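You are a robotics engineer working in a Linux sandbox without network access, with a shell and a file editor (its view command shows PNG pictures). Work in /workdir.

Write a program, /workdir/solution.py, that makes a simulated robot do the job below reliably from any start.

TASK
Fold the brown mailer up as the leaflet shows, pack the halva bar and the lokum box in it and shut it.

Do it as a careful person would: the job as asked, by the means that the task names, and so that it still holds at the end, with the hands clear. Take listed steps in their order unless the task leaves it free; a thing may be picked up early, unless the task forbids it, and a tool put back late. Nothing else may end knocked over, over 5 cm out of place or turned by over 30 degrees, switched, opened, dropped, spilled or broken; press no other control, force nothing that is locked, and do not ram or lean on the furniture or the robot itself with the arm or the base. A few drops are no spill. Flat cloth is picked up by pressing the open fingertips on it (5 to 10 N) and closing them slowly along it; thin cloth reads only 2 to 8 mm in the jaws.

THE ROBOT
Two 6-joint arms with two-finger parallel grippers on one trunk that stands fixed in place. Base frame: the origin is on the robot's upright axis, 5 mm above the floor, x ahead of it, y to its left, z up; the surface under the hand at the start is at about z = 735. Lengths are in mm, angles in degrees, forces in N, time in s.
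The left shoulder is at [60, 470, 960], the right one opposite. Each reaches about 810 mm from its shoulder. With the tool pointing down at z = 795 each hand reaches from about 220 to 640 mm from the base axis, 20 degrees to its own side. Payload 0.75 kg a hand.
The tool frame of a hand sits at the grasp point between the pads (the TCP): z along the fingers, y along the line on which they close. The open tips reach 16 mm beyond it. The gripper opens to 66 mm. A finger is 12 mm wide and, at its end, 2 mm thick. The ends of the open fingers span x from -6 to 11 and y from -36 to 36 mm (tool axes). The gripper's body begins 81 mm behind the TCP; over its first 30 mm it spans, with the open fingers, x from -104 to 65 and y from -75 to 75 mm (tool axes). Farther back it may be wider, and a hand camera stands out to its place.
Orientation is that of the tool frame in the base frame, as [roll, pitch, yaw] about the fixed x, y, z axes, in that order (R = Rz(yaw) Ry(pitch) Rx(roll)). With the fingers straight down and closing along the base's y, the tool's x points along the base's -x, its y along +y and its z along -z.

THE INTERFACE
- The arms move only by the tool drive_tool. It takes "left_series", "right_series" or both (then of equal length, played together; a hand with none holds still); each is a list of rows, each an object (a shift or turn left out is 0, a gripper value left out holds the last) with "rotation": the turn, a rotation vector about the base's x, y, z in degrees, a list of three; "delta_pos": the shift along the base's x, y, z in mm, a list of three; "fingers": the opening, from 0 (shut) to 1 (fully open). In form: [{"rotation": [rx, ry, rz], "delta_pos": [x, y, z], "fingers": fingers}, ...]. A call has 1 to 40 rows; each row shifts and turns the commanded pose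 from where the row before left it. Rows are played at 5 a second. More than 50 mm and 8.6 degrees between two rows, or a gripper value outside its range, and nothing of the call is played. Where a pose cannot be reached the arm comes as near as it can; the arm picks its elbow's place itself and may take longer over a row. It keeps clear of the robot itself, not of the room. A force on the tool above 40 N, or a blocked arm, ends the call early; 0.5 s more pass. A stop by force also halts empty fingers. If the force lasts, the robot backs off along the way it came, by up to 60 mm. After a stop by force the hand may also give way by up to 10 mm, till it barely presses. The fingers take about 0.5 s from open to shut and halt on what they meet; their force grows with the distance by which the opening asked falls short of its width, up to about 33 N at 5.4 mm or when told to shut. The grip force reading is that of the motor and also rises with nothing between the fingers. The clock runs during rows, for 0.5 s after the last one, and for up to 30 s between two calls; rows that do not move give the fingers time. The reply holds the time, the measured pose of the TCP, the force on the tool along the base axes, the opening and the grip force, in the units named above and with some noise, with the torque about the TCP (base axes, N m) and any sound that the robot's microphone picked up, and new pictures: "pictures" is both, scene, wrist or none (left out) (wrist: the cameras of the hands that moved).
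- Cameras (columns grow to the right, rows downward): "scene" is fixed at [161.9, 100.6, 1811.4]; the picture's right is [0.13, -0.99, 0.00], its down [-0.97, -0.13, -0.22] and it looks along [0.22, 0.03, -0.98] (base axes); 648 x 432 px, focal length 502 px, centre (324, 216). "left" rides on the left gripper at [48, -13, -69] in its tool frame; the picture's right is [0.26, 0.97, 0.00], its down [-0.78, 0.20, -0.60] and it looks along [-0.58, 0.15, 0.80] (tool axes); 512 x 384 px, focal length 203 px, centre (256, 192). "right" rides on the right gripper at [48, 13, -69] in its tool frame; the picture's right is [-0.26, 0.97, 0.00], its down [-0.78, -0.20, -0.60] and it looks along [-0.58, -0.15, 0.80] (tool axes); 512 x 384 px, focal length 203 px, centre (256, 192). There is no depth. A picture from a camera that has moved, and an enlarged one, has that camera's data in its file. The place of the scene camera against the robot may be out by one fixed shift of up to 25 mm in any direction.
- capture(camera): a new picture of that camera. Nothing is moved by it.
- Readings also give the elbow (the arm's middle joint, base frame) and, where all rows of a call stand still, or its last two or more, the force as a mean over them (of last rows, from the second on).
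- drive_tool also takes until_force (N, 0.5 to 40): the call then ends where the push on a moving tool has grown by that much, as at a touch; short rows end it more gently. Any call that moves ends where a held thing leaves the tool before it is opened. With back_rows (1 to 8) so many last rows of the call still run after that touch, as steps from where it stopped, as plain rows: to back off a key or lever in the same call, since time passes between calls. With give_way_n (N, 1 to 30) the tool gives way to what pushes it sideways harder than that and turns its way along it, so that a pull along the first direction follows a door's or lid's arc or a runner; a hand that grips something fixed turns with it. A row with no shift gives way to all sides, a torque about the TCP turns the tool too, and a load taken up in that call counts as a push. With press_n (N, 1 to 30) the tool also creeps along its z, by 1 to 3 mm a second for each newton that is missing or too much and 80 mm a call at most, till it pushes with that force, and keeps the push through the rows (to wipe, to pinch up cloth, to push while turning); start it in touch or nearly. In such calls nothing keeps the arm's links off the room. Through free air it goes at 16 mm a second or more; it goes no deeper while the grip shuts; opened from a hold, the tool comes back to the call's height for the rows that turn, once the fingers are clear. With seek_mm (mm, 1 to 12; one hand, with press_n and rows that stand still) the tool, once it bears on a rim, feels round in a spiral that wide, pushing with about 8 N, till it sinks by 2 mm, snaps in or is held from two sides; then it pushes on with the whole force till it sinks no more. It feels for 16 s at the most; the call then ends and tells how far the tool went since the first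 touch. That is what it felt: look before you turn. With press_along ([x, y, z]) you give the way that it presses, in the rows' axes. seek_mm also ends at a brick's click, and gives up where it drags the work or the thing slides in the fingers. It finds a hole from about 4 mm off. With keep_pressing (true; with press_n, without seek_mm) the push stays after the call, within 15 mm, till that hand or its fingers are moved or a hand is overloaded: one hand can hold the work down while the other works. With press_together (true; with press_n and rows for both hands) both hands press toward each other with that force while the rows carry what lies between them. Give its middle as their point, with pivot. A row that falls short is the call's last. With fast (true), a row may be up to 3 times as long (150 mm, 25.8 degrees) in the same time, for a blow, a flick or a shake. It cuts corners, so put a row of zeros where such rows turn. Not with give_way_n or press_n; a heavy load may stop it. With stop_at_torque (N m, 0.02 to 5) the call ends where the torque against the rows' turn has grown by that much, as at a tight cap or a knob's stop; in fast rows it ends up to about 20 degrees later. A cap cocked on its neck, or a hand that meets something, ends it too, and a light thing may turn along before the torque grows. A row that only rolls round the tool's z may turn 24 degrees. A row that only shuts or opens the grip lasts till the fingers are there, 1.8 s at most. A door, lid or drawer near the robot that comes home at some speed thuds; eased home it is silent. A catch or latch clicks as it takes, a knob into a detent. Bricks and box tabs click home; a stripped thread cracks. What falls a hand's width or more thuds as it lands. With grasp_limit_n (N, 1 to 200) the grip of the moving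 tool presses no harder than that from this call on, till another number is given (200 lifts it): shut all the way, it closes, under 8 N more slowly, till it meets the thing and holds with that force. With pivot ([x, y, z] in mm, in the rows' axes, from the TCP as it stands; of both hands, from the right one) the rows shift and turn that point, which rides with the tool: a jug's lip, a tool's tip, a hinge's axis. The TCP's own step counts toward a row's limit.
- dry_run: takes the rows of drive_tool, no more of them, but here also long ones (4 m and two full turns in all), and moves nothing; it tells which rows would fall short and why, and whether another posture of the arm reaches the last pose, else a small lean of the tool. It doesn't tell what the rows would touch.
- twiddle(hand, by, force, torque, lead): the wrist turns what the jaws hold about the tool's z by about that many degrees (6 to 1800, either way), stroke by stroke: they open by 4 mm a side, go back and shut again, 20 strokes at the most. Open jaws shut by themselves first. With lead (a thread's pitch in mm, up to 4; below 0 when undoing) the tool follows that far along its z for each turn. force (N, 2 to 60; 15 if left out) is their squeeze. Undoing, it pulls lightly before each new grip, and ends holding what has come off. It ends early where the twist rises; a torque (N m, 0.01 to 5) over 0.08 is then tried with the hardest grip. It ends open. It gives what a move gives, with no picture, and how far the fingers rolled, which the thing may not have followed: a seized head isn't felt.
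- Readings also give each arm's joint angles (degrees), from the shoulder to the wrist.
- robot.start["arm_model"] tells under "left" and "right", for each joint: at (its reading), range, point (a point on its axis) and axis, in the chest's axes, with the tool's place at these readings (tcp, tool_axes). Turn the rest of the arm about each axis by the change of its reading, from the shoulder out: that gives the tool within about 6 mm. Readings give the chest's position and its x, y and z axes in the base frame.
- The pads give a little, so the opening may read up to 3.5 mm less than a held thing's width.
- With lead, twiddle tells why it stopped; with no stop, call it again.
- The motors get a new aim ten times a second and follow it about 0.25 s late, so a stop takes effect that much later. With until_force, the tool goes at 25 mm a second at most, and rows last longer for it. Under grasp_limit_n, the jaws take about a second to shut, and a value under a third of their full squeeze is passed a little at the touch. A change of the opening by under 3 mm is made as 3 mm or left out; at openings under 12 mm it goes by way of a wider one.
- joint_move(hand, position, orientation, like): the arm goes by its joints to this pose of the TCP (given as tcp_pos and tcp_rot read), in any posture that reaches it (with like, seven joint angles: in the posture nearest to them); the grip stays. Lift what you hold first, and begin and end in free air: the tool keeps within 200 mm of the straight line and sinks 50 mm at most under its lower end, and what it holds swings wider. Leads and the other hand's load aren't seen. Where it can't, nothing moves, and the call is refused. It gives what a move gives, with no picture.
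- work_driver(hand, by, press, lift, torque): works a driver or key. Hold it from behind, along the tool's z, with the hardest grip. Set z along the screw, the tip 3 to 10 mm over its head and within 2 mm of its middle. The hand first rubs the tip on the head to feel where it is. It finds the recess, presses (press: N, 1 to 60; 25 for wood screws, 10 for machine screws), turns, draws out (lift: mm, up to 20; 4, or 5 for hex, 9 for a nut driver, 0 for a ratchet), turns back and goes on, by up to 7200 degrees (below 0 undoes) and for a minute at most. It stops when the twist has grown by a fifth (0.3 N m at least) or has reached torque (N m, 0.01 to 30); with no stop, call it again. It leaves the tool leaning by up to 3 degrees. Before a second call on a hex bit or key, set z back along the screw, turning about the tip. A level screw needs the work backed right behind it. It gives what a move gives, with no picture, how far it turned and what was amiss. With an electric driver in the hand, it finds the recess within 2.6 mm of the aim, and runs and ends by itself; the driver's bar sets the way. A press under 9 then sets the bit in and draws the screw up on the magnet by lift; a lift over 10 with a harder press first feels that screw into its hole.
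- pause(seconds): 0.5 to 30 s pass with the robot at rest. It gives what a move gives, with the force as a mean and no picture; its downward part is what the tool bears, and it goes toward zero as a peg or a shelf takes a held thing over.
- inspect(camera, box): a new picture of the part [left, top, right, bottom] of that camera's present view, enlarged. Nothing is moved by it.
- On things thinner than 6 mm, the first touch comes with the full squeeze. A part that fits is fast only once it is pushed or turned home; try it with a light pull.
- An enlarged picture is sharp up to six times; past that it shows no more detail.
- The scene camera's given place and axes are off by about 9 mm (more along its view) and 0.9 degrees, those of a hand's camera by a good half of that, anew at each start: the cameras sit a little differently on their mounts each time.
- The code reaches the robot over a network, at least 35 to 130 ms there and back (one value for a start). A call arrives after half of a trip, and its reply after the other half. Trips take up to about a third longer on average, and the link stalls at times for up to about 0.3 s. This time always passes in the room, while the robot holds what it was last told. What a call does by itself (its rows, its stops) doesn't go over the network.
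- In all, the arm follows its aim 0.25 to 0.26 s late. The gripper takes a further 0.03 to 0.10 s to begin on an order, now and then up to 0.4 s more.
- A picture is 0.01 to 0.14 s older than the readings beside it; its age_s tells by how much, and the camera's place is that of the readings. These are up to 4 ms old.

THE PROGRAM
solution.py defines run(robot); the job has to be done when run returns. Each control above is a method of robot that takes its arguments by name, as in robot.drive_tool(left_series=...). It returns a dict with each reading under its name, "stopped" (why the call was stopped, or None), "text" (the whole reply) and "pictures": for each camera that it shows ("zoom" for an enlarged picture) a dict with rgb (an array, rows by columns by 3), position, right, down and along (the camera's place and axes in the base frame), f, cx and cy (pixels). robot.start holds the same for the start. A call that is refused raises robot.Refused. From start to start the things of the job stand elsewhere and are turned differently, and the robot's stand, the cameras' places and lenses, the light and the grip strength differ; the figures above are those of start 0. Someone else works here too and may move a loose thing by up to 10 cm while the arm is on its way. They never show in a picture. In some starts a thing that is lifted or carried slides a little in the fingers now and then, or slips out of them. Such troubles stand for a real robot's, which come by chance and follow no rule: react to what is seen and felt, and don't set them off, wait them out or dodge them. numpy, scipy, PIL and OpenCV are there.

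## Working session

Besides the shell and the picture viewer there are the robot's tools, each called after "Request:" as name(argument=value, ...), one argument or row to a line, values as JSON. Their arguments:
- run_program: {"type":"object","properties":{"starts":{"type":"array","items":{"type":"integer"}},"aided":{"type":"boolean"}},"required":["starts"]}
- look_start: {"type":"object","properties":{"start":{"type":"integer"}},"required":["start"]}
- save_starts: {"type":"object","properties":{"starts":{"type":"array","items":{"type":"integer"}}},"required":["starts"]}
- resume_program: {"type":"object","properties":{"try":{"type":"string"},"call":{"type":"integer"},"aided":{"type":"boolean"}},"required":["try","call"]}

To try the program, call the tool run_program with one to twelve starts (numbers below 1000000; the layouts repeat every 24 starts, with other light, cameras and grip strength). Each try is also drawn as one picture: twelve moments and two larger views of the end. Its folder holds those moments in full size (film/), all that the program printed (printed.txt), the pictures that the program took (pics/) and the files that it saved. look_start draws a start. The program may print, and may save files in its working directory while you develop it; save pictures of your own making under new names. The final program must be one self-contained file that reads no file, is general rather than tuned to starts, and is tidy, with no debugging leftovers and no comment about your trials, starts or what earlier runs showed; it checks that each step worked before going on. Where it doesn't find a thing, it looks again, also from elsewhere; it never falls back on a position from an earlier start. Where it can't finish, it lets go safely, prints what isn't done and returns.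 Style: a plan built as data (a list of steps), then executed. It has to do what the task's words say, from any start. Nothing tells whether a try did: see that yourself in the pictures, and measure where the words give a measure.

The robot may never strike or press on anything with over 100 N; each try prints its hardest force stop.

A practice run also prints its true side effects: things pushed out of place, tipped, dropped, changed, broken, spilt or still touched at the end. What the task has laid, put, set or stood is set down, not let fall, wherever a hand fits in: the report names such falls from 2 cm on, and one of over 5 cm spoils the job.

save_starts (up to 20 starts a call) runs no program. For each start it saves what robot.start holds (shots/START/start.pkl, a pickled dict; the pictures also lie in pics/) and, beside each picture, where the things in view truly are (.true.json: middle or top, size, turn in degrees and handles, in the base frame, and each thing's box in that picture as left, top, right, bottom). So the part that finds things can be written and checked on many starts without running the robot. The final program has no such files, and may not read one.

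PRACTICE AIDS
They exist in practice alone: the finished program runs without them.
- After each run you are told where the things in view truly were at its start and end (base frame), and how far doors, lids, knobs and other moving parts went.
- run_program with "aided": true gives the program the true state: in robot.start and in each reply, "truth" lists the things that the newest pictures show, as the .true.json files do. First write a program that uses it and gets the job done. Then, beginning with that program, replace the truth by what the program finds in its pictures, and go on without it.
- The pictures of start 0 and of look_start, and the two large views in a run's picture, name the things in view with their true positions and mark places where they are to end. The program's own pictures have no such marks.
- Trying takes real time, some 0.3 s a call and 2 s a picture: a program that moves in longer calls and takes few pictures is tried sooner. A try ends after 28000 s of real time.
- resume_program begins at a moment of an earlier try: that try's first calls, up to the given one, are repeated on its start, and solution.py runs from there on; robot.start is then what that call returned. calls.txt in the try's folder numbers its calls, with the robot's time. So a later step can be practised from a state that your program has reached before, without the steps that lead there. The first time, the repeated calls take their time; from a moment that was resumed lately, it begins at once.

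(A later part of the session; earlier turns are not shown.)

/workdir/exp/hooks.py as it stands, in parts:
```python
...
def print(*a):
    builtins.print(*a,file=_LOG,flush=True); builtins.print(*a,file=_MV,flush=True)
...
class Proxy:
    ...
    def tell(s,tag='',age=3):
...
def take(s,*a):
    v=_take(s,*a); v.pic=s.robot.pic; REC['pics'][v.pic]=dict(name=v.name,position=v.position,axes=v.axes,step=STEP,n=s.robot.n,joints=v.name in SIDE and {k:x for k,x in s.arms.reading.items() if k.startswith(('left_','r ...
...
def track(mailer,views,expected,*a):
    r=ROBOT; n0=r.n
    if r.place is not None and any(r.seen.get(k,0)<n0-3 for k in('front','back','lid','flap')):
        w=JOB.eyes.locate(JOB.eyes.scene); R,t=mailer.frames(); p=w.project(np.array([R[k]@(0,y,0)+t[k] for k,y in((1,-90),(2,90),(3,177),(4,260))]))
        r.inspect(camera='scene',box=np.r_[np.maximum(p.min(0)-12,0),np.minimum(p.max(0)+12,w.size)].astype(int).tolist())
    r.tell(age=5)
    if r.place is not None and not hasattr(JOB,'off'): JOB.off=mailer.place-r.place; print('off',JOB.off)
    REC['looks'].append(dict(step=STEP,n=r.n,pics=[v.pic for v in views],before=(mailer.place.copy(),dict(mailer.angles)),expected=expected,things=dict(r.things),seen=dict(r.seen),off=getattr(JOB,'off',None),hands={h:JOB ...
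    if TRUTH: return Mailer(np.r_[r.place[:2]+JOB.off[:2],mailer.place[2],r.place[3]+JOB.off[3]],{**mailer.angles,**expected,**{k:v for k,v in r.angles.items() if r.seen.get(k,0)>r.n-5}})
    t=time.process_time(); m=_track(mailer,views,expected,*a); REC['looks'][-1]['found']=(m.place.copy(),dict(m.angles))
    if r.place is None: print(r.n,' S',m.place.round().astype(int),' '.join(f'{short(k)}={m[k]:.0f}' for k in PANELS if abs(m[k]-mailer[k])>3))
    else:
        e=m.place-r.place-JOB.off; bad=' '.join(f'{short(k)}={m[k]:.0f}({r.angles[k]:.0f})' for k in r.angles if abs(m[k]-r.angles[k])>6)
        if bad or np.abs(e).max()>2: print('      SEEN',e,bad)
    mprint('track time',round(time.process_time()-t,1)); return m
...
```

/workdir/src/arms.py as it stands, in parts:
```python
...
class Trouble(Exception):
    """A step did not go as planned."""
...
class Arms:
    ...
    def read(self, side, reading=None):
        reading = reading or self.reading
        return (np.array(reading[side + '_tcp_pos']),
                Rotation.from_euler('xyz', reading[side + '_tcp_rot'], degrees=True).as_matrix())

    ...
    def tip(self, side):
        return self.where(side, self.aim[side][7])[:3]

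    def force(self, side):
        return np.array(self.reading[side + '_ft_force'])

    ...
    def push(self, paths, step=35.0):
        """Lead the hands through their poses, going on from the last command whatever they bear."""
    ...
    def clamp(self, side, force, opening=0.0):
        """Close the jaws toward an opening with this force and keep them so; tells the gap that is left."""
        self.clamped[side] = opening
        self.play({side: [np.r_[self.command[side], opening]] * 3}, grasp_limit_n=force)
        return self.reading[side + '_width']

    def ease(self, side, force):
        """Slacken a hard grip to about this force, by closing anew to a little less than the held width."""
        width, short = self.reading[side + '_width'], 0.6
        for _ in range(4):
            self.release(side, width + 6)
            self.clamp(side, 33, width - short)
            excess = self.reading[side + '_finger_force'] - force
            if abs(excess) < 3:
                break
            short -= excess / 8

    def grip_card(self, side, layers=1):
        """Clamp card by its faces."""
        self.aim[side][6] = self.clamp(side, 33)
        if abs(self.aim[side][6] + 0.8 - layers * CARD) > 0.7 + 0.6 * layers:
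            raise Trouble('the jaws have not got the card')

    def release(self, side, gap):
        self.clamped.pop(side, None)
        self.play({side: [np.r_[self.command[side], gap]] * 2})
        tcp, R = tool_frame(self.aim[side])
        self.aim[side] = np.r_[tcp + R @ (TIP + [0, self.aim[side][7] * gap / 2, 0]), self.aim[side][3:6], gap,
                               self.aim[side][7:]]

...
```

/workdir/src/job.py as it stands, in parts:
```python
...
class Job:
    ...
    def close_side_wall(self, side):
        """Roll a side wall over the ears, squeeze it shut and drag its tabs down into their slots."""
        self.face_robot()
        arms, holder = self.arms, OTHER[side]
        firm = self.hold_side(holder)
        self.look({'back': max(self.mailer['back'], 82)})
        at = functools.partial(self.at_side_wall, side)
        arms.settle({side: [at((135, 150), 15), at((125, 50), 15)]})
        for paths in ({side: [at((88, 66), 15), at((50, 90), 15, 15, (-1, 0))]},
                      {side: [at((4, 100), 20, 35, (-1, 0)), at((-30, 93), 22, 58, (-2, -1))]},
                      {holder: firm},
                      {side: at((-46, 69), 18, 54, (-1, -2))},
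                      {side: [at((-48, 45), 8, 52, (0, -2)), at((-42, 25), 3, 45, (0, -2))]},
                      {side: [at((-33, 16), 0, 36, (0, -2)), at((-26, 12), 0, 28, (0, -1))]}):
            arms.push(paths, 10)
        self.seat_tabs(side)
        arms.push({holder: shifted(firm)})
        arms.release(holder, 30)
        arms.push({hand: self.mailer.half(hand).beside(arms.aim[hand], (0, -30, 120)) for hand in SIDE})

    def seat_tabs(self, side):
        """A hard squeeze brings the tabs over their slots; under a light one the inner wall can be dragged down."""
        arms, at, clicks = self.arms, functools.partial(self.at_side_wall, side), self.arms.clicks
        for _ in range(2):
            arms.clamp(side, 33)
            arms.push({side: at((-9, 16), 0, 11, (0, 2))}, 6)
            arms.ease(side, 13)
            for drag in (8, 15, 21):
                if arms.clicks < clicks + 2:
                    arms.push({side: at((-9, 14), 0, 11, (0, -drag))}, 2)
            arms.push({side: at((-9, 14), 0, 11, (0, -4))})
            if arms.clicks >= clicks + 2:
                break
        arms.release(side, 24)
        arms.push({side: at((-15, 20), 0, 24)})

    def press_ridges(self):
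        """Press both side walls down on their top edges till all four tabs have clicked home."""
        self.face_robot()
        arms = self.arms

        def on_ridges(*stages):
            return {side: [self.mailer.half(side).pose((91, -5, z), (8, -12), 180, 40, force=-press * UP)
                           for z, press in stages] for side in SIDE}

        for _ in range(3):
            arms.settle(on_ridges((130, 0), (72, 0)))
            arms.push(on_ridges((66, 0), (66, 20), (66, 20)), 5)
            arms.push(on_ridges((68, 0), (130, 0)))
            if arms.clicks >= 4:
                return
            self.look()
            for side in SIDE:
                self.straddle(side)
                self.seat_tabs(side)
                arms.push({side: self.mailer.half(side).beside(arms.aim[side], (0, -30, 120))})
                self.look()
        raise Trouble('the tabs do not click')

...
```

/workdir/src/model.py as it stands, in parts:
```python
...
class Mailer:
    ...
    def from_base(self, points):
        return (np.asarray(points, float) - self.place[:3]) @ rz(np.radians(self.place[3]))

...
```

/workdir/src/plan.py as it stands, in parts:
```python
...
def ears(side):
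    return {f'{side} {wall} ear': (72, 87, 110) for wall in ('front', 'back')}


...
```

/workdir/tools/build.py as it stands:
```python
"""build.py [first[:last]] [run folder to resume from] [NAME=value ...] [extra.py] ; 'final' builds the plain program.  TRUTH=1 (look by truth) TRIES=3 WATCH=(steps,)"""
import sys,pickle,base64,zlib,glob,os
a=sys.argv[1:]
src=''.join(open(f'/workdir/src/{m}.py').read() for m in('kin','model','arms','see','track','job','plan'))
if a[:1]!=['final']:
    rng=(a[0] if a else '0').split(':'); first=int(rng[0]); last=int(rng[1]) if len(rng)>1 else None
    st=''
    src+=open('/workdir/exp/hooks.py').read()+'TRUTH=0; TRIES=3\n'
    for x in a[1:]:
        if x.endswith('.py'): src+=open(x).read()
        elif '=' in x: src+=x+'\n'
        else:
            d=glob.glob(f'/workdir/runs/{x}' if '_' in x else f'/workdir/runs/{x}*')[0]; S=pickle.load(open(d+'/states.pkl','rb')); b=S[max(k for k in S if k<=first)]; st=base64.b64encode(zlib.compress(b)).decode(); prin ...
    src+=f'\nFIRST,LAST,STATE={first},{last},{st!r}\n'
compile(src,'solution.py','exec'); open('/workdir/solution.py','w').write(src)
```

Request:
resume_program(
  try="081_start13",
  call=252,
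  aided=true,
)

```text
start 13: the program ran to its end; ended at 642 s after 53 calls; force stops 0; side effects: none; picture: runs/082_start13/film.png
truly, at the start (base frame, mm): brown mailer middle [305.0, -168.0, 736.0], turned -103.0 degrees; halva bar middle [376.0, 143.0, 743.0], turned -14.0 degrees; brown mailer inside top [308.0, -169.0, 737.0], turned -103.0 degrees; lokum box middle [426.0, -535.0, 744.0], turned 8.0 degrees; brown mailer left front ear middle [247.0, -29.0, 736.0], turned to -0.0 degrees (shut 90.0, open 0.0); brown mailer left outer wall middle [334.0, -42.0, 736.0], turned to -0.0 degrees (shut 90.0, open 0.0); brown mailer left wall top middle [342.0, -9.0, 736.0], turned to 0.0 degrees (shut 90.0, open 0.0); brown mailer left inner wall middle [350.0, 23.0, 736.0], turned to 0.0 degrees (shut 90.0, open 0.0); brown mailer front wall middle [218.0, -147.0, 736.0], turned to 0.0 degrees (shut 90.0, open 0.0); brown mailer left back ear middle [418.0, -70.0, 736.0], turned to 0.0 degrees (shut 90.0, open 0.0); brown mailer back wall middle [392.0, -188.0, 736.0], turned to -0.0 degrees (shut 90.0, open 0.0); brown mailer right inner wall middle [259.0, -358.0, 736.0], turned to 0.0 degrees (shut 90.0, open 0.0); brown mailer right wall top middle [267.0, -326.0, 736.0], turned to 0.0 degrees (shut 90.0, open 0.0); brown mailer right outer wall middle [275.0, -293.0, 736.0], turned to -0.0 degrees (shut 90.0, open 0.0); brown mailer left lid wing middle [503.0, -102.0, 736.0], turned to 0.0 degrees (shut 90.0, open 0.0); brown mailer right back ear middle [362.0, -306.0, 736.0], turned to 0.0 degrees (shut 90.0, open 0.0)
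truly, at the end (base frame, mm): brown mailer middle [355.0, -32.0, 736.0], turned -90.0 degrees; halva bar middle [376.0, 316.0, 743.0], turned 1.0 degrees; brown mailer inside top [359.0, -32.0, 737.0], turned -90.0 degrees; lokum box middle [426.0, -535.0, 744.0], turned 8.0 degrees; brown mailer right inner wall middle [356.0, -203.0, 802.0], turned to 1.2 degrees (shut 90.0, open 0.0); brown mailer right lid wing middle [428.0, -142.0, 854.0], turned to 0.1 degrees (shut 90.0, open 0.0); brown mailer left lid wing middle [428.0, 77.0, 854.0], turned to 0.3 degrees (shut 90.0, open 0.0); brown mailer right wall top middle [356.0, -179.0, 779.0], turned to 1.2 degrees (shut 90.0, open 0.0); brown mailer left wall top middle [355.0, 63.0, 798.0], turned to 76.3 degrees (shut 90.0, open 0.0); brown mailer right outer wall middle [356.0, -154.0, 756.0], turned to 41.7 degrees (shut 90.0, open 0.0); brown mailer left outer wall middle [355.0, 66.0, 766.0], turned to 89.7 degrees (shut 90.0, open 0.0); brown mailer left front ear middle [321.0, 63.0, 766.0], turned to 89.5 degrees (shut 90.0, open 0.0); brown mailer left inner wall middle [355.0, 59.0, 768.0], turned to 102.8 degrees (shut 90.0, open 0.0); brown mailer right front ear middle [321.0, -129.0, 766.0], turned to 86.1 degrees (shut 90.0, open 0.0); brown mailer right back ear middle [392.0, -130.0, 768.0], turned to 84.0 degrees (shut 90.0, open 0.0); brown mailer left back ear middle [392.0, 63.0, 768.0], turned to 89.5 degrees (shut 90.0, open 0.0)
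truly, parts that move: brown mailer left front ear turns from 90 (shut) to 0 (open) degrees: -0 at the start, -21.1 to 149 on the way, 89.5 at the end; brown mailer left outer wall turns from 90 (shut) to 0 (open) degrees: -0 at the start, -0 to 90.6 on the way, 89.7 at the end; brown mailer left wall top turns from 90 (shut) to 0 (open) degrees: 0 at the start, 0 to 89.2 on the way, 76.3 at the end; brown mailer left inner wall turns from 90 (shut) to 0 (open) degrees: 0 at the start, 0 to 111.1 on the way, 102.8 at the end; brown mailer front wall turns from 90 (shut) to 0 (open) degrees: 0 at the start, 0 to 145.6 on the way, 86.7 at the end; brown mailer left back ear turns from 90 (shut) to 0 (open) degrees: 0 at the start, -0.1 to 141.8 on the way, 89.5 at the end; brown mailer back wall turns from 90 (shut) to 0 (open) degrees: -0 at the start, -0.1 to 130.2 on the way, 83.3 at the end; brown mailer right inner wall turns from 90 (shut) to 0 (open) degrees: 0 at the start, -0.2 to 9.6 on the way, 1.2 at the end
FAILED 13 lock the left inner wall
```

```bash
cd /workdir; for R in runs/082_*; do echo $R; cut -c1-170 $R/out.txt | tail -70; grep -E "clamp|click" $R/moves.txt | cut -c1-70; done
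```

```text
runs/082_start13
== 13 lock the left inner wall (call 253, 561.2 s)
261  T  [360 -34 736 -89]  front=87 back=75 flap=-3? LfEa=89 LbEa=84 LOu=42? RfEa=90 RbEa=85 ROu=42
       halva bar [376 316 743   1   0]
       lokum box [ 426 -535  744    8    0]
   ! 294 stopped in row 2 (left hand): the held thing left the tool; the commanded pose is now the measured one
lock the left inner wall: stopped in row 2 (left hand): the held thing left the tool; the commanded pose is now the measured one
305  T  [355 -32 736 -90]  LbEa=90 LOu=90 LTo=76 LIn=103 RfEa=86
FAILED 13 lock the left inner wall
end 305 641.3
256 clamp right (33,) 2.0 32.3
270 clamp left (33,) 8.1 32.9
273 clamp left (33, 7.5) 8.8 7.5
275 clamp left (33, 6.8125) 8.4 22.2
277 clamp left (33, 7.9624999999999995) 8.6 14.9
282 clamp left (33,) 8.6 15.0
285 clamp left (33, 8.0) 9.0 5.6
287 clamp left (33, 7.074999999999999) 8.4 20.4
289 clamp left (33, 8.0) 8.6 19.0
291 clamp left (33, 8.75) 9.2 2.9
```

```bash
cd /workdir && cat > exp/s1.py <<'EOF'
def ang(h): JOB.eyes.take(h); print('   ',[ROBOT.angles[f'{h} {k}'] for k in('outer','top','inner')],JOB.mailer.from_base(JOB.arms.tip(h)),JOB.arms.force(h),JOB.arms.reading[h+'_width'],JOB.arms.reading[h+'_finger_force'])
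def seat_tabs(self,side):
    arms, at, clicks = self.arms, functools.partial(self.at_side_wall, side), self.arms.clicks
    for drag in (22,26,30):
        arms.clamp(side, 33)
        arms.push({side: at((-9, 18), 0, 11, (0, 1))}, 6); ang(side)
        arms.push({side: at((-9, 15), 0, 11, (0, -drag))}, 4); ang(side)
        arms.release(side, 13); ang(side)
        arms.push({side: at((-10, 18), 0, 13)}); ang(side)
        if arms.clicks >= clicks + 2: break
    arms.release(side, 24)
    arms.push({side: at((-15, 20), 0, 24)}); ang(side)
Job.seat_tabs=seat_tabs
EOF
python3 tools/build.py 13 081_start13 TRUTH=1 TRIES=1 exp/s1.py
```

```text
resume 081_start13 call 252
```

Request:
resume_program(
  try="081_start13",
  call=252,
  aided=true,
)

```text
start 13: the program ran to its end; ended at 963 s after 228 calls; force stops 0; side effects: none; picture: runs/083_start13/film.png
truly, at the start (base frame, mm): brown mailer middle [305.0, -168.0, 736.0], turned -103.0 degrees; halva bar middle [376.0, 143.0, 743.0], turned -14.0 degrees; brown mailer inside top [308.0, -169.0, 737.0], turned -103.0 degrees; lokum box middle [426.0, -535.0, 744.0], turned 8.0 degrees; brown mailer left front ear middle [247.0, -29.0, 736.0], turned to -0.0 degrees (shut 90.0, open 0.0); brown mailer left outer wall middle [334.0, -42.0, 736.0], turned to -0.0 degrees (shut 90.0, open 0.0); brown mailer left wall top middle [342.0, -9.0, 736.0], turned to 0.0 degrees (shut 90.0, open 0.0); brown mailer left inner wall middle [350.0, 23.0, 736.0], turned to 0.0 degrees (shut 90.0, open 0.0); brown mailer front wall middle [218.0, -147.0, 736.0], turned to 0.0 degrees (shut 90.0, open 0.0); brown mailer left back ear middle [418.0, -70.0, 736.0], turned to 0.0 degrees (shut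 90.0, open 0.0); brown mailer back wall middle [392.0, -188.0, 736.0], turned to -0.0 degrees (shut 90.0, open 0.0); brown mailer right inner wall middle [259.0, -358.0, 736.0], turned to 0.0 degrees (shut 90.0, open 0.0); brown mailer right wall top middle [267.0, -326.0, 736.0], turned to 0.0 degrees (shut 90.0, open 0.0); brown mailer right outer wall middle [275.0, -293.0, 736.0], turned to -0.0 degrees (shut 90.0, open 0.0); brown mailer left lid wing middle [503.0, -102.0, 736.0], turned to 0.0 degrees (shut 90.0, open 0.0); brown mailer right back ear middle [362.0, -306.0, 736.0], turned to 0.0 degrees (shut 90.0, open 0.0)
truly, at the end (base frame, mm): brown mailer right wall top middle [367.0, -127.0, 797.0], turned to 89.9 degrees (shut 90.0, open 0.0); brown mailer left wall top middle [372.0, 63.0, 797.0], turned to 85.2 degrees (shut 90.0, open 0.0); brown mailer right outer wall middle [366.0, -131.0, 766.0], turned to 89.5 degrees (shut 90.0, open 0.0); brown mailer right inner wall middle [367.0, -124.0, 767.0], turned to 89.4 degrees (shut 90.0, open 0.0); brown mailer right lid wing middle [367.0, -118.0, 772.0], turned to 92.4 degrees (shut 90.0, open 0.0); brown mailer left front ear middle [339.0, 64.0, 765.0], turned to 89.5 degrees (shut 90.0, open 0.0); brown mailer left outer wall middle [372.0, 66.0, 766.0], turned to 89.6 degrees (shut 90.0, open 0.0); brown mailer left inner wall middle [372.0, 59.0, 767.0], turned to 94.1 degrees (shut 90.0, open 0.0); brown mailer left lid wing middle [372.0, 53.0, 772.0], turned to 93.3 degrees (shut 90.0, open 0.0); brown mailer lid middle [369.0, -32.0, 794.0], turned to 91.2 degrees (shut 90.0, open 0.0); brown mailer front wall middle [310.0, -31.0, 766.0], turned to 89.3 degrees (shut 90.0, open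 0.0); brown mailer tuck flap middle [313.0, -31.0, 765.0], turned to 88.4 degrees (shut 90.0, open 0.0); brown mailer back wall middle [427.0, -34.0, 766.0], turned to 91.1 degrees (shut 90.0, open 0.0); leaflet middle [728.0, -215.0, 867.0], turned -104.0 degrees
truly, parts that move: brown mailer left front ear turns from 90 (shut) to 0 (open) degrees: -0 at the start, -0 to 93 on the way, 89.5 at the end; brown mailer left outer wall turns from 90 (shut) to 0 (open) degrees: -0 at the start, -0 to 90.6 on the way, 89.6 at the end; brown mailer left wall top turns from 90 (shut) to 0 (open) degrees: 0 at the start, 0 to 94.6 on the way, 85.2 at the end; brown mailer left inner wall turns from 90 (shut) to 0 (open) degrees: 0 at the start, 0 to 111.5 on the way, 94.1 at the end; brown mailer front wall turns from 90 (shut) to 0 (open) degrees: 0 at the start, 0 to 89.5 on the way, 89.3 at the end; brown mailer left back ear turns from 90 (shut) to 0 (open) degrees: 0 at the start, 0 to 92.9 on the way, 89.5 at the end; brown mailer back wall turns from 90 (shut) to 0 (open) degrees: -0 at the start, -0 to 91.3 on the way, 91.1 at the end; brown mailer right inner wall turns from 90 (shut) to 0 (open) degrees: 0 at the start, 0 to 110.9 on the way, 89.4 at the end
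```

```bash
cd /workdir; for R in runs/083_*; do echo $R; cut -c1-170 $R/out.txt | tail -70; done
```

```text
runs/083_start13
== 13 lock the left inner wall (call 253, 561.2 s)
261  T  [361 -33 736 -89]  front=87 back=75 flap=-3? LfEa=89 LbEa=84 LOu=42? RfEa=90 RbEa=85 ROu=42
       halva bar [376 316 743   1   0]
       lokum box [ 426 -535  744    8    0]
    [90.0, 68.5, 111.5] [-87.6  -4.6  13.6] [  5.4 -12.5  -8.1] 8.1 32.8
    [90.0, 68.8, 111.2] [-89.2  -5.   12.8] [ 1.2 -5.3 21.3] 8.1 32.9
    [89.9, 69.3, 109.5] [-88.5  -8.9   3.2] [ 0.8 -5.7 11.7] 14.3 4.0
    [89.9, 69.3, 109.3] [-88.7  -7.6  11. ] [ 2.1 -4.6 -5.6] 13.2 0.2
    [90.0, 69.8, 110.3] [-91.3  -7.2  11.8] [ 2.3 -6.2 -0.8] 8.1 32.7
    [90.0, 70.6, 109.5] [-91.9  -7.2   9.4] [ 0.8 -1.1 22.1] 8.1 32.9
    [89.8, 73.8, 106.3] [-91.1  -9.4   3. ] [ 1.4 -3.8 15.6] 14.1 2.5
    [89.7, 74.0, 105.0] [-90.   -6.2  12. ] [ 2.5 -6.1 -4.5] 13.2 0.2
    [89.8, 74.7, 105.6] [-92.4  -5.7  12.5] [ 2.1 -5.3  0.2] 8.1 32.7
    [89.8, 75.2, 105.1] [-92.8  -6.   11.4] [-0.5 -0.6 27.7] 8.1 32.8
    [89.8, 76.1, 104.2] [-92.3  -9.1   2.8] [ 0.7 -1.9 19.8] 13.9 1.9
    [89.7, 75.7, 103.5] [-90.9  -6.8  11.3] [ 2.3 -3.8 -4.9] 13.2 0.2
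    [89.7, 75.7, 103.5] [-84.9  -5.3  14.8] [ 2.8 -7.4 -5.2] 24.2 0.1
307  T  [355 -31 736 -89]  back=85? LbEa=90 LOu=90 LTo=76 LIn=103 RfEa=87 ROu=40
== 14 lock the right inner wall (call 307, 626.4 s)
316  T  [355 -31 736 -89]  back=83
    [90.0, 69.1, 110.9] [89.5 -1.7 15.9] [ 5.3  9.4 -7.6] 8.4 22.7
    [90.0, 69.8, 110.2] [90.4 -4.  12.3] [-0.6 -0.5 18.4] 8.4 22.5
    [89.8, 75.8, 104.4] [91.  -8.8  2.9] [2.6 5.2 6.9] 14.1 2.1
    [89.7, 75.4, 104.3] [90.9 -7.  13.5] [ 0.1  1.7 -5.9] 13.4 0.6
    [90.0, 75.5, 104.8] [92.5 -6.1 14.3] [ 1.1  1.5 -0.2] 8.1 33.5
    [90.0, 76.2, 104.1] [92.3 -6.7 11.2] [-0.1  2.7 23.2] 8.1 33.7
    [89.7, 76.9, 103.3] [ 92.2 -10.7   2.5] [ 1.2  3.4 13. ] 13.9 2.2
    [89.7, 76.1, 103.1] [91.2 -7.8 13.6] [-0.7  0.3 -6.7] 13.2 0.4
    [90.0, 76.1, 104.2] [93.  -7.2 14.2] [ 1.7  2.5 -1. ] 8.1 33.4
    [90.0, 76.5, 103.8] [92.7 -7.4 11.6] [-2.3 -0.8 27.4] 8.1 33.3
    [89.7, 78.1, 102.2] [ 92.5 -10.9   2.4] [ 0.5  2.8 17.6] 14.1 2.7
    [89.6, 77.2, 102.0] [91.6 -6.7 12.8] [ 0.8  1.2 -5.5] 13.2 0.1
    [89.6, 77.2, 102.0] [85.  -4.6 16.7] [ 2.   3.9 -5. ] 24.2 0.1
362  T  [354 -32 736 -90]  LTo=79 LIn=100 RfEa=90 RbEa=90? ROu=90 RTo=77 RIn=102
== 15 press the side walls home (call 362, 693.2 s)
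   ! 365 heard: click, click, click, click
371  T  [353 -32 736 -90]  LTo=85 LIn=94 RTo=90 RIn=89
== 16 pack the halva bar (call 371, 713.6 s)
392  T  [353 -29 736 -91]  front=89? back=89?
       halva bar [346 -31 746  89   0]
== 17 pack the lokum box (call 392, 750.9 s)
414  T  [354 -29 736 -91]  
       lokum box [344 -26 765  90   0]
== 18 fold in the right wing (call 414, 794.6 s)
432  T  [357 -27 736 -92]  RWi=92
       halva bar [350 -29 746  87   0]
       lokum box [349 -24 765  88   0]
== 19 fold in the left wing (call 432, 842.5 s)
450  T  [358 -27 736 -92]  LWi=93
== 20 fold the flap (call 450, 890.1 s)
465  T  [368 -28 736 -92]  
       halva bar [359 -30 746  88   0]
       lokum box [358 -25 765  88   0]
== 21 shut the lid (call 465, 930.7 s)
480  T  [369 -32 736 -92]  
       halva bar [360 -34 746  88   0]
       lokum box [359 -29 765  89   0]
end 480 962.7
```

```bash
cd /workdir && cat > tools/ed.py <<'EOF'
class F:
    def __init__(s,n): s.p='/workdir/'+(n if '/' in n else f'src/{n}.py'); s.t=open(s.p).read()
    def __enter__(s): return s
    def __exit__(s,e,*a):
        if e is None: open(s.p,'w').write(s.t)
    def rep(s,a,b): assert a in s.t,a; s.t=s.t.replace(a,b)
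    def cut(s,a,b,new): i=s.t.index(a); k=s.t.index(b,i+1) if b else len(s.t); s.t=s.t[:i]+new+s.t[k:]
EOF
PYTHONPATH=tools python3 - <<'EOF'
from ed import F
with F('job') as f:
    f.cut('    def seat_tabs','    def press_ridges','''    def seat_tabs(self, side):
        """Squeeze the tabs over their slots and bear down; as the jaws slacken, they drag the inner wall down."""
        arms, at = self.arms, functools.partial(self.at_side_wall, side)
        for height in (17, 22, 22):
            arms.clamp(side, 33)
            arms.push({side: at((-9, height), 0, 11, (0, 1))}, 6)
            if arms.reading[side + '_width'] > 12:
                raise Trouble('the side wall does not close')
            arms.push({side: at((-9, height - 2), 0, 11, (0, -23))}, 4)
            arms.release(side, 13)
            arms.push({side: at((-10, 28), 0, 13)})
        arms.release(side, 24)
        arms.push({side: at((-15, 30), 0, 24)})

''')
    f.rep("(0, -30, 120)","(0, -30, 115)")
with F('arms') as f: f.cut('    def ease(','    def grip_card','')
with F('exp/hooks.py') as f:
    f.cut("    r=ROBOT; n0=r.n","    if r.place is not None and not hasattr","    r=ROBOT; r.tell(age=5)\n")
with F('plan') as f:
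    f.rep("    return {f'{side} {wall} ear': (72, 87, 110) for wall in ('front', 'back')}","    return {'front': (65, 81, 100), 'back': (50, 65, 100),\n            side + ' front ear': (72, 88, 110), side + ' back ear': (72, 85, 110)}")
EOF
cat > tools/sum.py <<'EOF'
"""sum.py run : one line per start and what is out of the ordinary"""
import sys,glob,re
for d in sorted(glob.glob(f'/workdir/runs/{sys.argv[1]}_*'),key=lambda d:int(d.split('start')[1])):
    L=open(d+'/out.txt').read().split('\n'); step=''; out=[]; cl=[]; looks={}
    for l in L:
        if l.startswith('=='): step=l.split()[1]
        elif 'heard: click' in l: cl.append(f"{step}:{l.count('click')}")
        elif re.match(r'\d+  [TS] ',l): looks[step]=looks.get(step,0)+1
        elif l.startswith(('off','end')) or re.match(r'\s+(halva|lokum)',l) or not l.strip() or ('held thing' in l and step in('4','5')): pass
        else: out.append(f'    [{step}] '+l.strip()[:140])
    usual={'3':3,'4':2,'9':2,'13':2,'14':2}
    print(d.split('/')[-1],L[-2],'clicks',*cl,'looks',{k:v for k,v in looks.items() if v>usual.get(k,1)})
    n=int(sys.argv[2]) if len(sys.argv)>2 else 8
    for o in out[:n]+(['    ...',out[-1]] if len(out)>n else []): print(o)
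EOF
python3 tools/build.py 0 TRUTH=1 TRIES=2
```

```text
(no output)
```

Request:
run_program(
  starts=[20,3,34,2,29,7,12,18,21,47,38,9],
  aided=true,
)

```text
start 20: the program ran to its end; ended at 161 s after 85 calls; force stops 0; side effects: none; picture: runs/084_start20/film.png
truly, at the start (base frame, mm): brown mailer middle [313.0, 22.0, 738.0], turned -127.0 degrees; halva bar middle [425.0, 334.0, 746.0], turned -53.0 degrees; brown mailer inside top [316.0, 20.0, 740.0], turned -127.0 degrees; lokum box middle [284.0, -313.0, 746.0], turned -42.0 degrees; brown mailer right back ear middle [309.0, -127.0, 738.0], turned to 0.0 degrees (shut 90.0, open 0.0); brown mailer right lid wing middle [388.0, -173.0, 738.0], turned to 0.0 degrees (shut 90.0, open 0.0); brown mailer right outer wall middle [235.0, -80.0, 738.0], turned to -0.0 degrees (shut 90.0, open 0.0); brown mailer back wall middle [384.0, -32.0, 738.0], turned to -0.0 degrees (shut 90.0, open 0.0); brown mailer right wall top middle [214.0, -107.0, 738.0], turned to 0.0 degrees (shut 90.0, open 0.0); brown mailer lid middle [454.0, -85.0, 738.0], turned to -0.0 degrees (shut 90.0, open 0.0); brown mailer front wall middle [242.0, 76.0, 738.0], turned to 0.0 degrees (shut 90.0, open 0.0); brown mailer right inner wall middle [194.0, -134.0, 738.0], turned to 0.0 degrees (shut 90.0, open 0.0); brown mailer left front ear middle [316.0, 172.0, 738.0], turned to -0.0 degrees (shut 90.0, open 0.0); brown mailer left outer wall middle [391.0, 125.0, 738.0], turned to -0.0 degrees (shut 90.0, open 0.0); brown mailer right front ear middle [169.0, -20.0, 738.0], turned to -0.0 degrees (shut 90.0, open 0.0); brown mailer tuck flap middle [521.0, -136.0, 738.0], turned to -0.0 degrees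 (shut 90.0, open 0.0)
truly, at the end (base frame, mm): brown mailer middle [313.0, 22.0, 738.0], turned -127.0 degrees; halva bar middle [425.0, 334.0, 746.0], turned -53.0 degrees; brown mailer inside top [316.0, 20.0, 740.0], turned -127.0 degrees; lokum box middle [284.0, -313.0, 746.0], turned -42.0 degrees; brown mailer left front ear middle [316.0, 172.0, 738.0], turned to -0.0 degrees (shut 90.0, open 0.0); brown mailer right lid wing middle [388.0, -173.0, 738.0], turned to 0.0 degrees (shut 90.0, open 0.0); brown mailer left inner wall middle [432.0, 178.0, 738.0], turned to 0.0 degrees (shut 90.0, open 0.0); brown mailer left wall top middle [412.0, 152.0, 738.0], turned to 0.0 degrees (shut 90.0, open 0.0); brown mailer right back ear middle [309.0, -127.0, 738.0], turned to 0.0 degrees (shut 90.0, open 0.0); brown mailer left outer wall middle [391.0, 125.0, 738.0], turned to -0.0 degrees (shut 90.0, open 0.0); brown mailer right inner wall middle [194.0, -134.0, 738.0], turned to 0.0 degrees (shut 90.0, open 0.0); brown mailer right wall top middle [214.0, -107.0, 738.0], turned to 0.0 degrees (shut 90.0, open 0.0); brown mailer right outer wall middle [235.0, -80.0, 738.0], turned to -0.0 degrees (shut 90.0, open 0.0); brown mailer front wall middle [242.0, 76.0, 738.0], turned to 0.0 degrees (shut 90.0, open 0.0); brown mailer lid middle [454.0, -85.0, 738.0], turned to -0.0 degrees (shut 90.0, open 0.0); brown mailer tuck flap middle [521.0, -136.0, 738.0], turned to -0.0 degrees (shut 90.0, open 0.0)
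truly, parts that move: brown mailer right back ear turns from 90 (shut) to 0 (open) degrees: 0 at the start, 0 to 0 on the way, 0 at the end; brown mailer right lid wing turns from 90 (shut) to 0 (open) degrees: 0 at the start, 0 to 0 on the way, 0 at the end; brown mailer right outer wall turns from 90 (shut) to 0 (open) degrees: -0 at the start, -0 to -0 on the way, -0 at the end; brown mailer back wall turns from 90 (shut) to 0 (open) degrees: -0 at the start, -0 to -0 on the way, -0 at the end; brown mailer right wall top turns from 90 (shut) to 0 (open) degrees: 0 at the start, 0 to 0 on the way, 0 at the end; brown mailer lid turns from 90 (shut) to 0 (open) degrees: -0 at the start, -0 to -0 on the way, -0 at the end; brown mailer front wall turns from 90 (shut) to 0 (open) degrees: 0 at the start, 0 to 0 on the way, 0 at the end; brown mailer right inner wall turns from 90 (shut) to 0 (open) degrees: 0 at the start, 0 to 0 on the way, 0 at the end
FAILED 0 find the mailer

start 3: the program ran to its end; ended at 1082 s after 506 calls; force stops 0; side effects: none; picture: runs/084_start3/film.png
truly, at the start (base frame, mm): brown mailer middle [310.0, 43.0, 745.0], turned -81.0 degrees; halva bar middle [455.0, 352.0, 753.0], turned 133.0 degrees; brown mailer inside top [314.0, 44.0, 747.0], turned -81.0 degrees; lokum box middle [572.0, -127.0, 753.0], turned 166.0 degrees; brown mailer left back ear middle [377.0, 177.0, 745.0], turned to 0.0 degrees (shut 90.0, open 0.0); brown mailer left outer wall middle [289.0, 170.0, 745.0], turned to -0.0 degrees (shut 90.0, open 0.0); brown mailer left wall top middle [283.0, 204.0, 745.0], turned to 0.0 degrees (shut 90.0, open 0.0); brown mailer left inner wall middle [277.0, 237.0, 745.0], turned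 to 0.0 degrees (shut 90.0, open 0.0); brown mailer left lid wing middle [468.0, 181.0, 745.0], turned to 0.0 degrees (shut 90.0, open 0.0); brown mailer back wall middle [398.0, 58.0, 745.0], turned to -0.0 degrees (shut 90.0, open 0.0); brown mailer right front ear middle [243.0, -91.0, 745.0], turned to -0.0 degrees (shut 90.0, open 0.0); brown mailer right outer wall middle [331.0, -84.0, 745.0], turned to -0.0 degrees (shut 90.0, open 0.0); brown mailer right wall top middle [337.0, -117.0, 745.0], turned to 0.0 degrees (shut 90.0, open 0.0); brown mailer lid middle [485.0, 73.0, 745.0], turned to -0.0 degrees (shut 90.0, open 0.0); brown mailer left front ear middle [203.0, 148.0, 745.0], turned to -0.0 degrees (shut 90.0, open 0.0); brown mailer right inner wall middle [342.0, -150.0, 745.0], turned to 0.0 degrees (shut 90.0, open 0.0)
truly, at the end (base frame, mm): brown mailer middle [349.0, -32.0, 745.0], turned -87.0 degrees; brown mailer right wall top middle [355.0, -127.0, 806.0], turned to 85.0 degrees (shut 90.0, open 0.0); brown mailer left wall top middle [344.0, 63.0, 806.0], turned to 89.7 degrees (shut 90.0, open 0.0); brown mailer right outer wall middle [355.0, -130.0, 776.0], turned to 89.6 degrees (shut 90.0, open 0.0); brown mailer left outer wall middle [344.0, 67.0, 776.0], turned to 89.5 degrees (shut 90.0, open 0.0); brown mailer right inner wall middle [354.0, -123.0, 777.0], turned to 94.3 degrees (shut 90.0, open 0.0); brown mailer right lid wing middle [355.0, -118.0, 781.0], turned to 92.0 degrees (shut 90.0, open 0.0); brown mailer left front ear middle [311.0, 61.0, 775.0], turned to 89.5 degrees (shut 90.0, open 0.0); brown mailer left lid wing middle [346.0, 55.0, 781.0], turned to 91.3 degrees (shut 90.0, open 0.0); brown mailer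 left inner wall middle [345.0, 59.0, 776.0], turned to 89.6 degrees (shut 90.0, open 0.0); brown mailer lid middle [350.0, -32.0, 804.0], turned to 91.5 degrees (shut 90.0, open 0.0); brown mailer front wall middle [290.0, -35.0, 775.0], turned to 89.3 degrees (shut 90.0, open 0.0); brown mailer tuck flap middle [293.0, -35.0, 774.0], turned to 88.0 degrees (shut 90.0, open 0.0); brown mailer back wall middle [408.0, -29.0, 776.0], turned to 90.8 degrees (shut 90.0, open 0.0)
truly, parts that move: brown mailer left back ear turns from 90 (shut) to 0 (open) degrees: 0 at the start, -0.4 to 142.5 on the way, 89.5 at the end; brown mailer left outer wall turns from 90 (shut) to 0 (open) degrees: -0 at the start, -0.4 to 90.4 on the way, 89.5 at the end; brown mailer left wall top turns from 90 (shut) to 0 (open) degrees: 0 at the start, -0.5 to 99.2 on the way, 89.7 at the end; brown mailer left inner wall turns from 90 (shut) to 0 (open) degrees: 0 at the start, -0.2 to 110.6 on the way, 89.6 at the end; brown mailer left lid wing turns from 90 (shut) to 0 (open) degrees: 0 at the start, 0 to 153.5 on the way, 91.3 at the end; brown mailer back wall turns from 90 (shut) to 0 (open) degrees: -0 at the start, -0.1 to 126.4 on the way, 90.8 at the end; brown mailer right front ear turns from 90 (shut) to 0 (open) degrees: -0 at the start, -18.8 to 145.5 on the way, 89.5 at the end; brown mailer right outer wall turns from 90 (shut) to 0 (open) degrees: -0 at the start, -0 to 90.4 on the way, 89.6 at the end

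start 34: the program ran to its end; ended at 995 s after 453 calls; force stops 0; side effects: none; picture: runs/084_start34/film.png
truly, at the start (base frame, mm): brown mailer middle [340.0, 82.0, 744.0], turned -35.0 degrees; halva bar middle [287.0, 400.0, 752.0], turned 12.0 degrees; brown mailer inside top [342.0, 85.0, 746.0], turned -35.0 degrees; lokum box middle [521.0, -185.0, 752.0], turned 170.0 degrees; brown mailer left lid wing middle [351.0, 291.0, 744.0], turned to 0.0 degrees (shut 90.0, open 0.0); brown mailer lid middle [441.0, 228.0, 744.0], turned to -0.0 degrees (shut 90.0, open 0.0); brown mailer tuck flap middle [489.0, 297.0, 744.0], turned to -0.0 degrees (shut 90.0, open 0.0); brown mailer left back ear middle [290.0, 223.0, 744.0], turned to 0.0 degrees (shut 90.0, open 0.0); brown mailer back wall middle [391.0, 155.0, 744.0], turned to -0.0 degrees (shut 90.0, open 0.0); brown mailer front wall middle [289.0, 8.0, 744.0], turned to 0.0 degrees (shut 90.0, open 0.0); brown mailer right lid wing middle [531.0, 166.0, 744.0], turned to 0.0 degrees (shut 90.0, open 0.0); brown mailer right front ear middle [389.0, -60.0, 744.0], turned to -0.0 degrees (shut 90.0, open 0.0); brown mailer left front ear middle [190.0, 78.0, 744.0], turned to -0.0 degrees (shut 90.0, open 0.0); leaflet middle [710.0, 286.0, 875.0], turned -64.0 degrees; brown mailer left outer wall middle [234.0, 155.0, 744.0], turned to -0.0 degrees (shut 90.0, open 0.0); brown mailer right back ear middle [490.0, 85.0, 744.0], turned to 0.0 degrees (shut 90.0, open 0.0)
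truly, at the end (base frame, mm): brown mailer middle [355.0, -39.0, 744.0], turned -88.0 degrees; brown mailer left wall top middle [352.0, 57.0, 805.0], turned to 88.4 degrees (shut 90.0, open 0.0); brown mailer right wall top middle [358.0, -134.0, 805.0], turned to 84.4 degrees (shut 90.0, open 0.0); brown mailer left outer wall middle [352.0, 60.0, 775.0], turned to 89.5 degrees (shut 90.0, open 0.0); brown mailer right outer wall middle [358.0, -137.0, 775.0], turned to 89.6 degrees (shut 90.0, open 0.0); brown mailer right front ear middle [325.0, -135.0, 774.0], turned to 89.5 degrees (shut 90.0, open 0.0); brown mailer left front ear middle [319.0, 55.0, 774.0], turned to 89.5 degrees (shut 90.0, open 0.0); brown mailer left lid wing middle [353.0, 48.0, 780.0], turned to 90.5 degrees (shut 90.0, open 0.0); brown mailer left inner wall middle [352.0, 53.0, 775.0], turned to 90.9 degrees (shut 90.0, open 0.0); brown mailer right inner wall middle [358.0, -130.0, 776.0], turned to 94.8 degrees (shut 90.0, open 0.0); brown mailer right lid wing middle [358.0, -123.0, 780.0], turned to 96.7 degrees (shut 90.0, open 0.0); brown mailer lid middle [355.0, -39.0, 803.0], turned to 91.5 degrees (shut 90.0, open 0.0); brown mailer front wall middle [295.0, -40.0, 774.0], turned to 89.3 degrees (shut 90.0, open 0.0); brown mailer tuck flap middle [299.0, -40.0, 773.0], turned to 88.0 degrees (shut 90.0, open 0.0); brown mailer back wall middle [413.0, -37.0, 775.0], turned to 90.8 degrees (shut 90.0, open 0.0); leaflet middle [710.0, 286.0, 875.0], turned -64.0 degrees
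truly, parts that move: brown mailer left lid wing turns from 90 (shut) to 0 (open) degrees: 0 at the start, -0.1 to 152.1 on the way, 90.5 at the end; brown mailer lid turns from 90 (shut) to 0 (open) degrees: -0 at the start, -2.2 to 91.5 on the way, 91.5 at the end; brown mailer tuck flap turns from 90 (shut) to 0 (open) degrees: -0 at the start, -27.2 to 106.9 on the way, 88 at the end; brown mailer left back ear turns from 90 (shut) to 0 (open) degrees: 0 at the start, 0 to 144.8 on the way, 89.5 at the end; brown mailer back wall turns from 90 (shut) to 0 (open) degrees: -0 at the start, -0.1 to 127.4 on the way, 90.8 at the end; brown mailer front wall turns from 90 (shut) to 0 (open) degrees: 0 at the start, 0 to 144.9 on the way, 89.3 at the end; brown mailer right lid wing turns from 90 (shut) to 0 (open) degrees: 0 at the start, 0 to 162.2 on the way, 96.7 at the end; brown mailer right front ear turns from 90 (shut) to 0 (open) degrees: -0 at the start, -19.3 to 145.5 on the way, 89.5 at the end

start 2: the program ran to its end; ended at 1067 s after 508 calls; force stops 0; side effects: none; picture: runs/084_start2/film.png
truly, at the start (base frame, mm): brown mailer middle [323.0, -53.0, 751.0], turned -84.0 degrees; halva bar middle [522.0, 353.0, 759.0], turned 127.0 degrees; brown mailer inside top [327.0, -52.0, 753.0], turned -84.0 degrees; lokum box middle [292.0, -372.0, 759.0], turned 141.0 degrees; brown mailer right wall top middle [341.0, -215.0, 751.0], turned to 0.0 degrees (shut 90.0, open 0.0); brown mailer right outer wall middle [337.0, -181.0, 751.0], turned to -0.0 degrees (shut 90.0, open 0.0); brown mailer right inner wall middle [344.0, -248.0, 751.0], turned to 0.0 degrees (shut 90.0, open 0.0); brown mailer right back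 ear middle [424.0, -164.0, 751.0], turned to 0.0 degrees (shut 90.0, open 0.0); brown mailer left outer wall middle [309.0, 76.0, 751.0], turned to -0.0 degrees (shut 90.0, open 0.0); brown mailer left wall top middle [306.0, 109.0, 751.0], turned to 0.0 degrees (shut 90.0, open 0.0); brown mailer left back ear middle [398.0, 77.0, 751.0], turned to 0.0 degrees (shut 90.0, open 0.0); brown mailer left inner wall middle [302.0, 142.0, 751.0], turned to 0.0 degrees (shut 90.0, open 0.0); brown mailer right front ear middle [248.0, -183.0, 751.0], turned to -0.0 degrees (shut 90.0, open 0.0); brown mailer left front ear middle [222.0, 58.0, 751.0], turned to -0.0 degrees (shut 90.0, open 0.0); brown mailer right lid wing middle [512.0, -142.0, 751.0], turned to 0.0 degrees (shut 90.0, open 0.0); brown mailer back wall middle [412.0, -43.0, 751.0], turned to -0.0 degrees (shut 90.0, open 0.0)
truly, at the end (base frame, mm): brown mailer left wall top middle [349.0, 63.0, 812.0], turned to 84.4 degrees (shut 90.0, open 0.0); brown mailer right wall top middle [345.0, -127.0, 812.0], turned to 84.9 degrees (shut 90.0, open 0.0); brown mailer left outer wall middle [349.0, 67.0, 782.0], turned to 89.6 degrees (shut 90.0, open 0.0); brown mailer right outer wall middle [345.0, -130.0, 782.0], turned to 89.6 degrees (shut 90.0, open 0.0); brown mailer left front ear middle [316.0, 64.0, 781.0], turned to 89.5 degrees (shut 90.0, open 0.0); brown mailer left inner wall middle [349.0, 59.0, 783.0], turned to 94.8 degrees (shut 90.0, open 0.0); brown mailer left lid wing middle [350.0, 54.0, 787.0], turned to 91.6 degrees (shut 90.0, open 0.0); brown mailer right inner wall middle [345.0, -123.0, 783.0], turned to 94.4 degrees (shut 90.0, open 0.0); brown mailer right front ear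 middle [312.0, -126.0, 781.0], turned to 89.5 degrees (shut 90.0, open 0.0); brown mailer right lid wing middle [346.0, -118.0, 787.0], turned to 93.0 degrees (shut 90.0, open 0.0); brown mailer lid middle [348.0, -32.0, 810.0], turned to 91.5 degrees (shut 90.0, open 0.0); brown mailer front wall middle [288.0, -31.0, 781.0], turned to 89.3 degrees (shut 90.0, open 0.0); brown mailer tuck flap middle [291.0, -31.0, 780.0], turned to 88.0 degrees (shut 90.0, open 0.0); brown mailer back wall middle [406.0, -33.0, 782.0], turned to 90.8 degrees (shut 90.0, open 0.0)
truly, parts that move: brown mailer right wall top turns from 90 (shut) to 0 (open) degrees: 0 at the start, 0 to 99.4 on the way, 84.9 at the end; brown mailer right outer wall turns from 90 (shut) to 0 (open) degrees: -0 at the start, -0 to 90.4 on the way, 89.6 at the end; brown mailer right inner wall turns from 90 (shut) to 0 (open) degrees: 0 at the start, 0 to 109.7 on the way, 94.4 at the end; brown mailer right back ear turns from 90 (shut) to 0 (open) degrees: 0 at the start, -0.1 to 144.3 on the way, 89.5 at the end; brown mailer left outer wall turns from 90 (shut) to 0 (open) degrees: -0 at the start, -0.1 to 90.5 on the way, 89.6 at the end; brown mailer left wall top turns from 90 (shut) to 0 (open) degrees: 0 at the start, -1.6 to 99.4 on the way, 84.4 at the end; brown mailer left back ear turns from 90 (shut) to 0 (open) degrees: 0 at the start, 0 to 141.7 on the way, 89.5 at the end; brown mailer left inner wall turns from 90 (shut) to 0 (open) degrees: 0 at the start, -0.6 to 111.1 on the way, 94.8 at the end

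start 29: the program ran to its end; ended at 1038 s after 466 calls; force stops 0; side effects: none; picture: runs/084_start29/film.png
truly, at the start (base frame, mm): brown mailer middle [339.0, -117.0, 737.0], turned -117.0 degrees; halva bar middle [584.0, 223.0, 745.0], turned -60.0 degrees; brown mailer inside top [343.0, -118.0, 739.0], turned -117.0 degrees; lokum box middle [501.0, -375.0, 745.0], turned 172.0 degrees; brown mailer left front ear middle [316.0, 31.0, 737.0], turned to -0.0 degrees (shut 90.0, open 0.0); brown mailer left wall top middle [414.0, 28.0, 737.0], turned to 0.0 degrees (shut 90.0, open 0.0); brown mailer left outer wall middle [398.0, -2.0, 737.0], turned to -0.0 degrees (shut 90.0, open 0.0); brown mailer left inner wall middle [429.0, 58.0, 737.0], turned to 0.0 degrees (shut 90.0, open 0.0); brown mailer right lid wing middle [448.0, -295.0, 737.0], turned to 0.0 degrees (shut 90.0, open 0.0); brown mailer front wall middle [260.0, -76.0, 737.0], turned to 0.0 degrees (shut 90.0, open 0.0); brown mailer left back ear middle [473.0, -49.0, 737.0], turned to 0.0 degrees (shut 90.0, open 0.0); brown mailer right back ear middle [362.0, -265.0, 737.0], turned to 0.0 degrees (shut 90.0, open 0.0); brown mailer lid middle [497.0, -198.0, 737.0], turned to -0.0 degrees (shut 90.0, open 0.0); brown mailer back wall middle [419.0, -157.0, 737.0], turned to -0.0 degrees (shut 90.0, open 0.0); brown mailer right wall top middle [265.0, -261.0, 737.0], turned to 0.0 degrees (shut 90.0, open 0.0); brown mailer right inner wall middle [250.0, -291.0, 737.0], turned to 0.0 degrees (shut 90.0, open 0.0)
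truly, at the end (base frame, mm): brown mailer middle [358.0, -42.0, 737.0], turned -89.0 degrees; brown mailer right wall top middle [359.0, -137.0, 798.0], turned to 90.2 degrees (shut 90.0, open 0.0); brown mailer left wall top middle [356.0, 53.0, 798.0], turned to 90.9 degrees (shut 90.0, open 0.0); brown mailer right outer wall middle [359.0, -141.0, 768.0], turned to 89.5 degrees (shut 90.0, open 0.0); brown mailer right front ear middle [326.0, -138.0, 767.0], turned to 89.5 degrees (shut 90.0, open 0.0); brown mailer left outer wall middle [356.0, 57.0, 768.0], turned to 89.6 degrees (shut 90.0, open 0.0); brown mailer right inner wall middle [359.0, -133.0, 768.0], turned to 89.1 degrees (shut 90.0, open 0.0); brown mailer right lid wing middle [360.0, -128.0, 774.0], turned to 91.8 degrees (shut 90.0, open 0.0); brown mailer left front ear middle [323.0, 53.0, 767.0], turned to 89.5 degrees (shut 90.0, open 0.0); brown mailer left inner wall middle [356.0, 49.0, 768.0], turned to 88.4 degrees (shut 90.0, open 0.0); brown mailer left lid wing middle [357.0, 44.0, 774.0], turned to 91.9 degrees (shut 90.0, open 0.0); brown mailer lid middle [358.0, -42.0, 796.0], turned to 91.3 degrees (shut 90.0, open 0.0); brown mailer front wall middle [298.0, -43.0, 768.0], turned to 89.3 degrees (shut 90.0, open 0.0); brown mailer tuck flap middle [301.0, -43.0, 767.0], turned to 88.3 degrees (shut 90.0, open 0.0); brown mailer back wall middle [416.0, -41.0, 768.0], turned to 91.0 degrees (shut 90.0, open 0.0)
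truly, parts that move: brown mailer left front ear turns from 90 (shut) to 0 (open) degrees: -0 at the start, -21.7 to 147 on the way, 89.5 at the end; brown mailer left wall top turns from 90 (shut) to 0 (open) degrees: 0 at the start, 0 to 99.3 on the way, 90.9 at the end; brown mailer left outer wall turns from 90 (shut) to 0 (open) degrees: -0 at the start, -0 to 90.4 on the way, 89.6 at the end; brown mailer left inner wall turns from 90 (shut) to 0 (open) degrees: 0 at the start, 0 to 111.2 on the way, 88.4 at the end; brown mailer right lid wing turns from 90 (shut) to 0 (open) degrees: 0 at the start, 0 to 154.3 on the way, 91.8 at the end; brown mailer front wall turns from 90 (shut) to 0 (open) degrees: 0 at the start, 0 to 145.8 on the way, 89.3 at the end; brown mailer left back ear turns from 90 (shut) to 0 (open) degrees: 0 at the start, -0.2 to 146.4 on the way, 89.5 at the end; brown mailer right back ear turns from 90 (shut) to 0 (open) degrees: 0 at the start, -0.6 to 142.5 on the way, 89.5 at the end

start 7: the program ran to its end; ended at 381 s after 199 calls; force stops 0; side effects: none; picture: runs/084_start7/film.png
truly, at the start (base frame, mm): brown mailer middle [323.0, 25.0, 732.0], turned -66.0 degrees; halva bar middle [430.0, 289.0, 740.0], turned 66.0 degrees; brown mailer inside top [326.0, 27.0, 734.0], turned -66.0 degrees; lokum box middle [589.0, -190.0, 740.0], turned -105.0 degrees; brown mailer right wall top middle [389.0, -123.0, 732.0], turned to 0.0 degrees (shut 90.0, open 0.0); brown mailer right inner wall middle [403.0, -154.0, 732.0], turned to 0.0 degrees (shut 90.0, open 0.0); brown mailer right outer wall middle [376.0, -93.0, 732.0], turned to -0.0 degrees (shut 90.0, open 0.0); brown mailer right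 back ear middle [453.0, -49.0, 732.0], turned to 0.0 degrees (shut 90.0, open 0.0); brown mailer right front ear middle [292.0, -121.0, 732.0], turned to -0.0 degrees (shut 90.0, open 0.0); brown mailer right lid wing middle [530.0, -2.0, 732.0], turned to 0.0 degrees (shut 90.0, open 0.0); brown mailer back wall middle [405.0, 62.0, 732.0], turned to -0.0 degrees (shut 90.0, open 0.0); brown mailer front wall middle [241.0, -11.0, 732.0], turned to 0.0 degrees (shut 90.0, open 0.0); brown mailer left back ear middle [354.0, 172.0, 732.0], turned to 0.0 degrees (shut 90.0, open 0.0); brown mailer left lid wing middle [441.0, 198.0, 732.0], turned to 0.0 degrees (shut 90.0, open 0.0); brown mailer lid middle [485.0, 98.0, 732.0], turned to -0.0 degrees (shut 90.0, open 0.0); brown mailer left wall top middle [256.0, 174.0, 732.0], turned to 0.0 degrees (shut 90.0, open 0.0)
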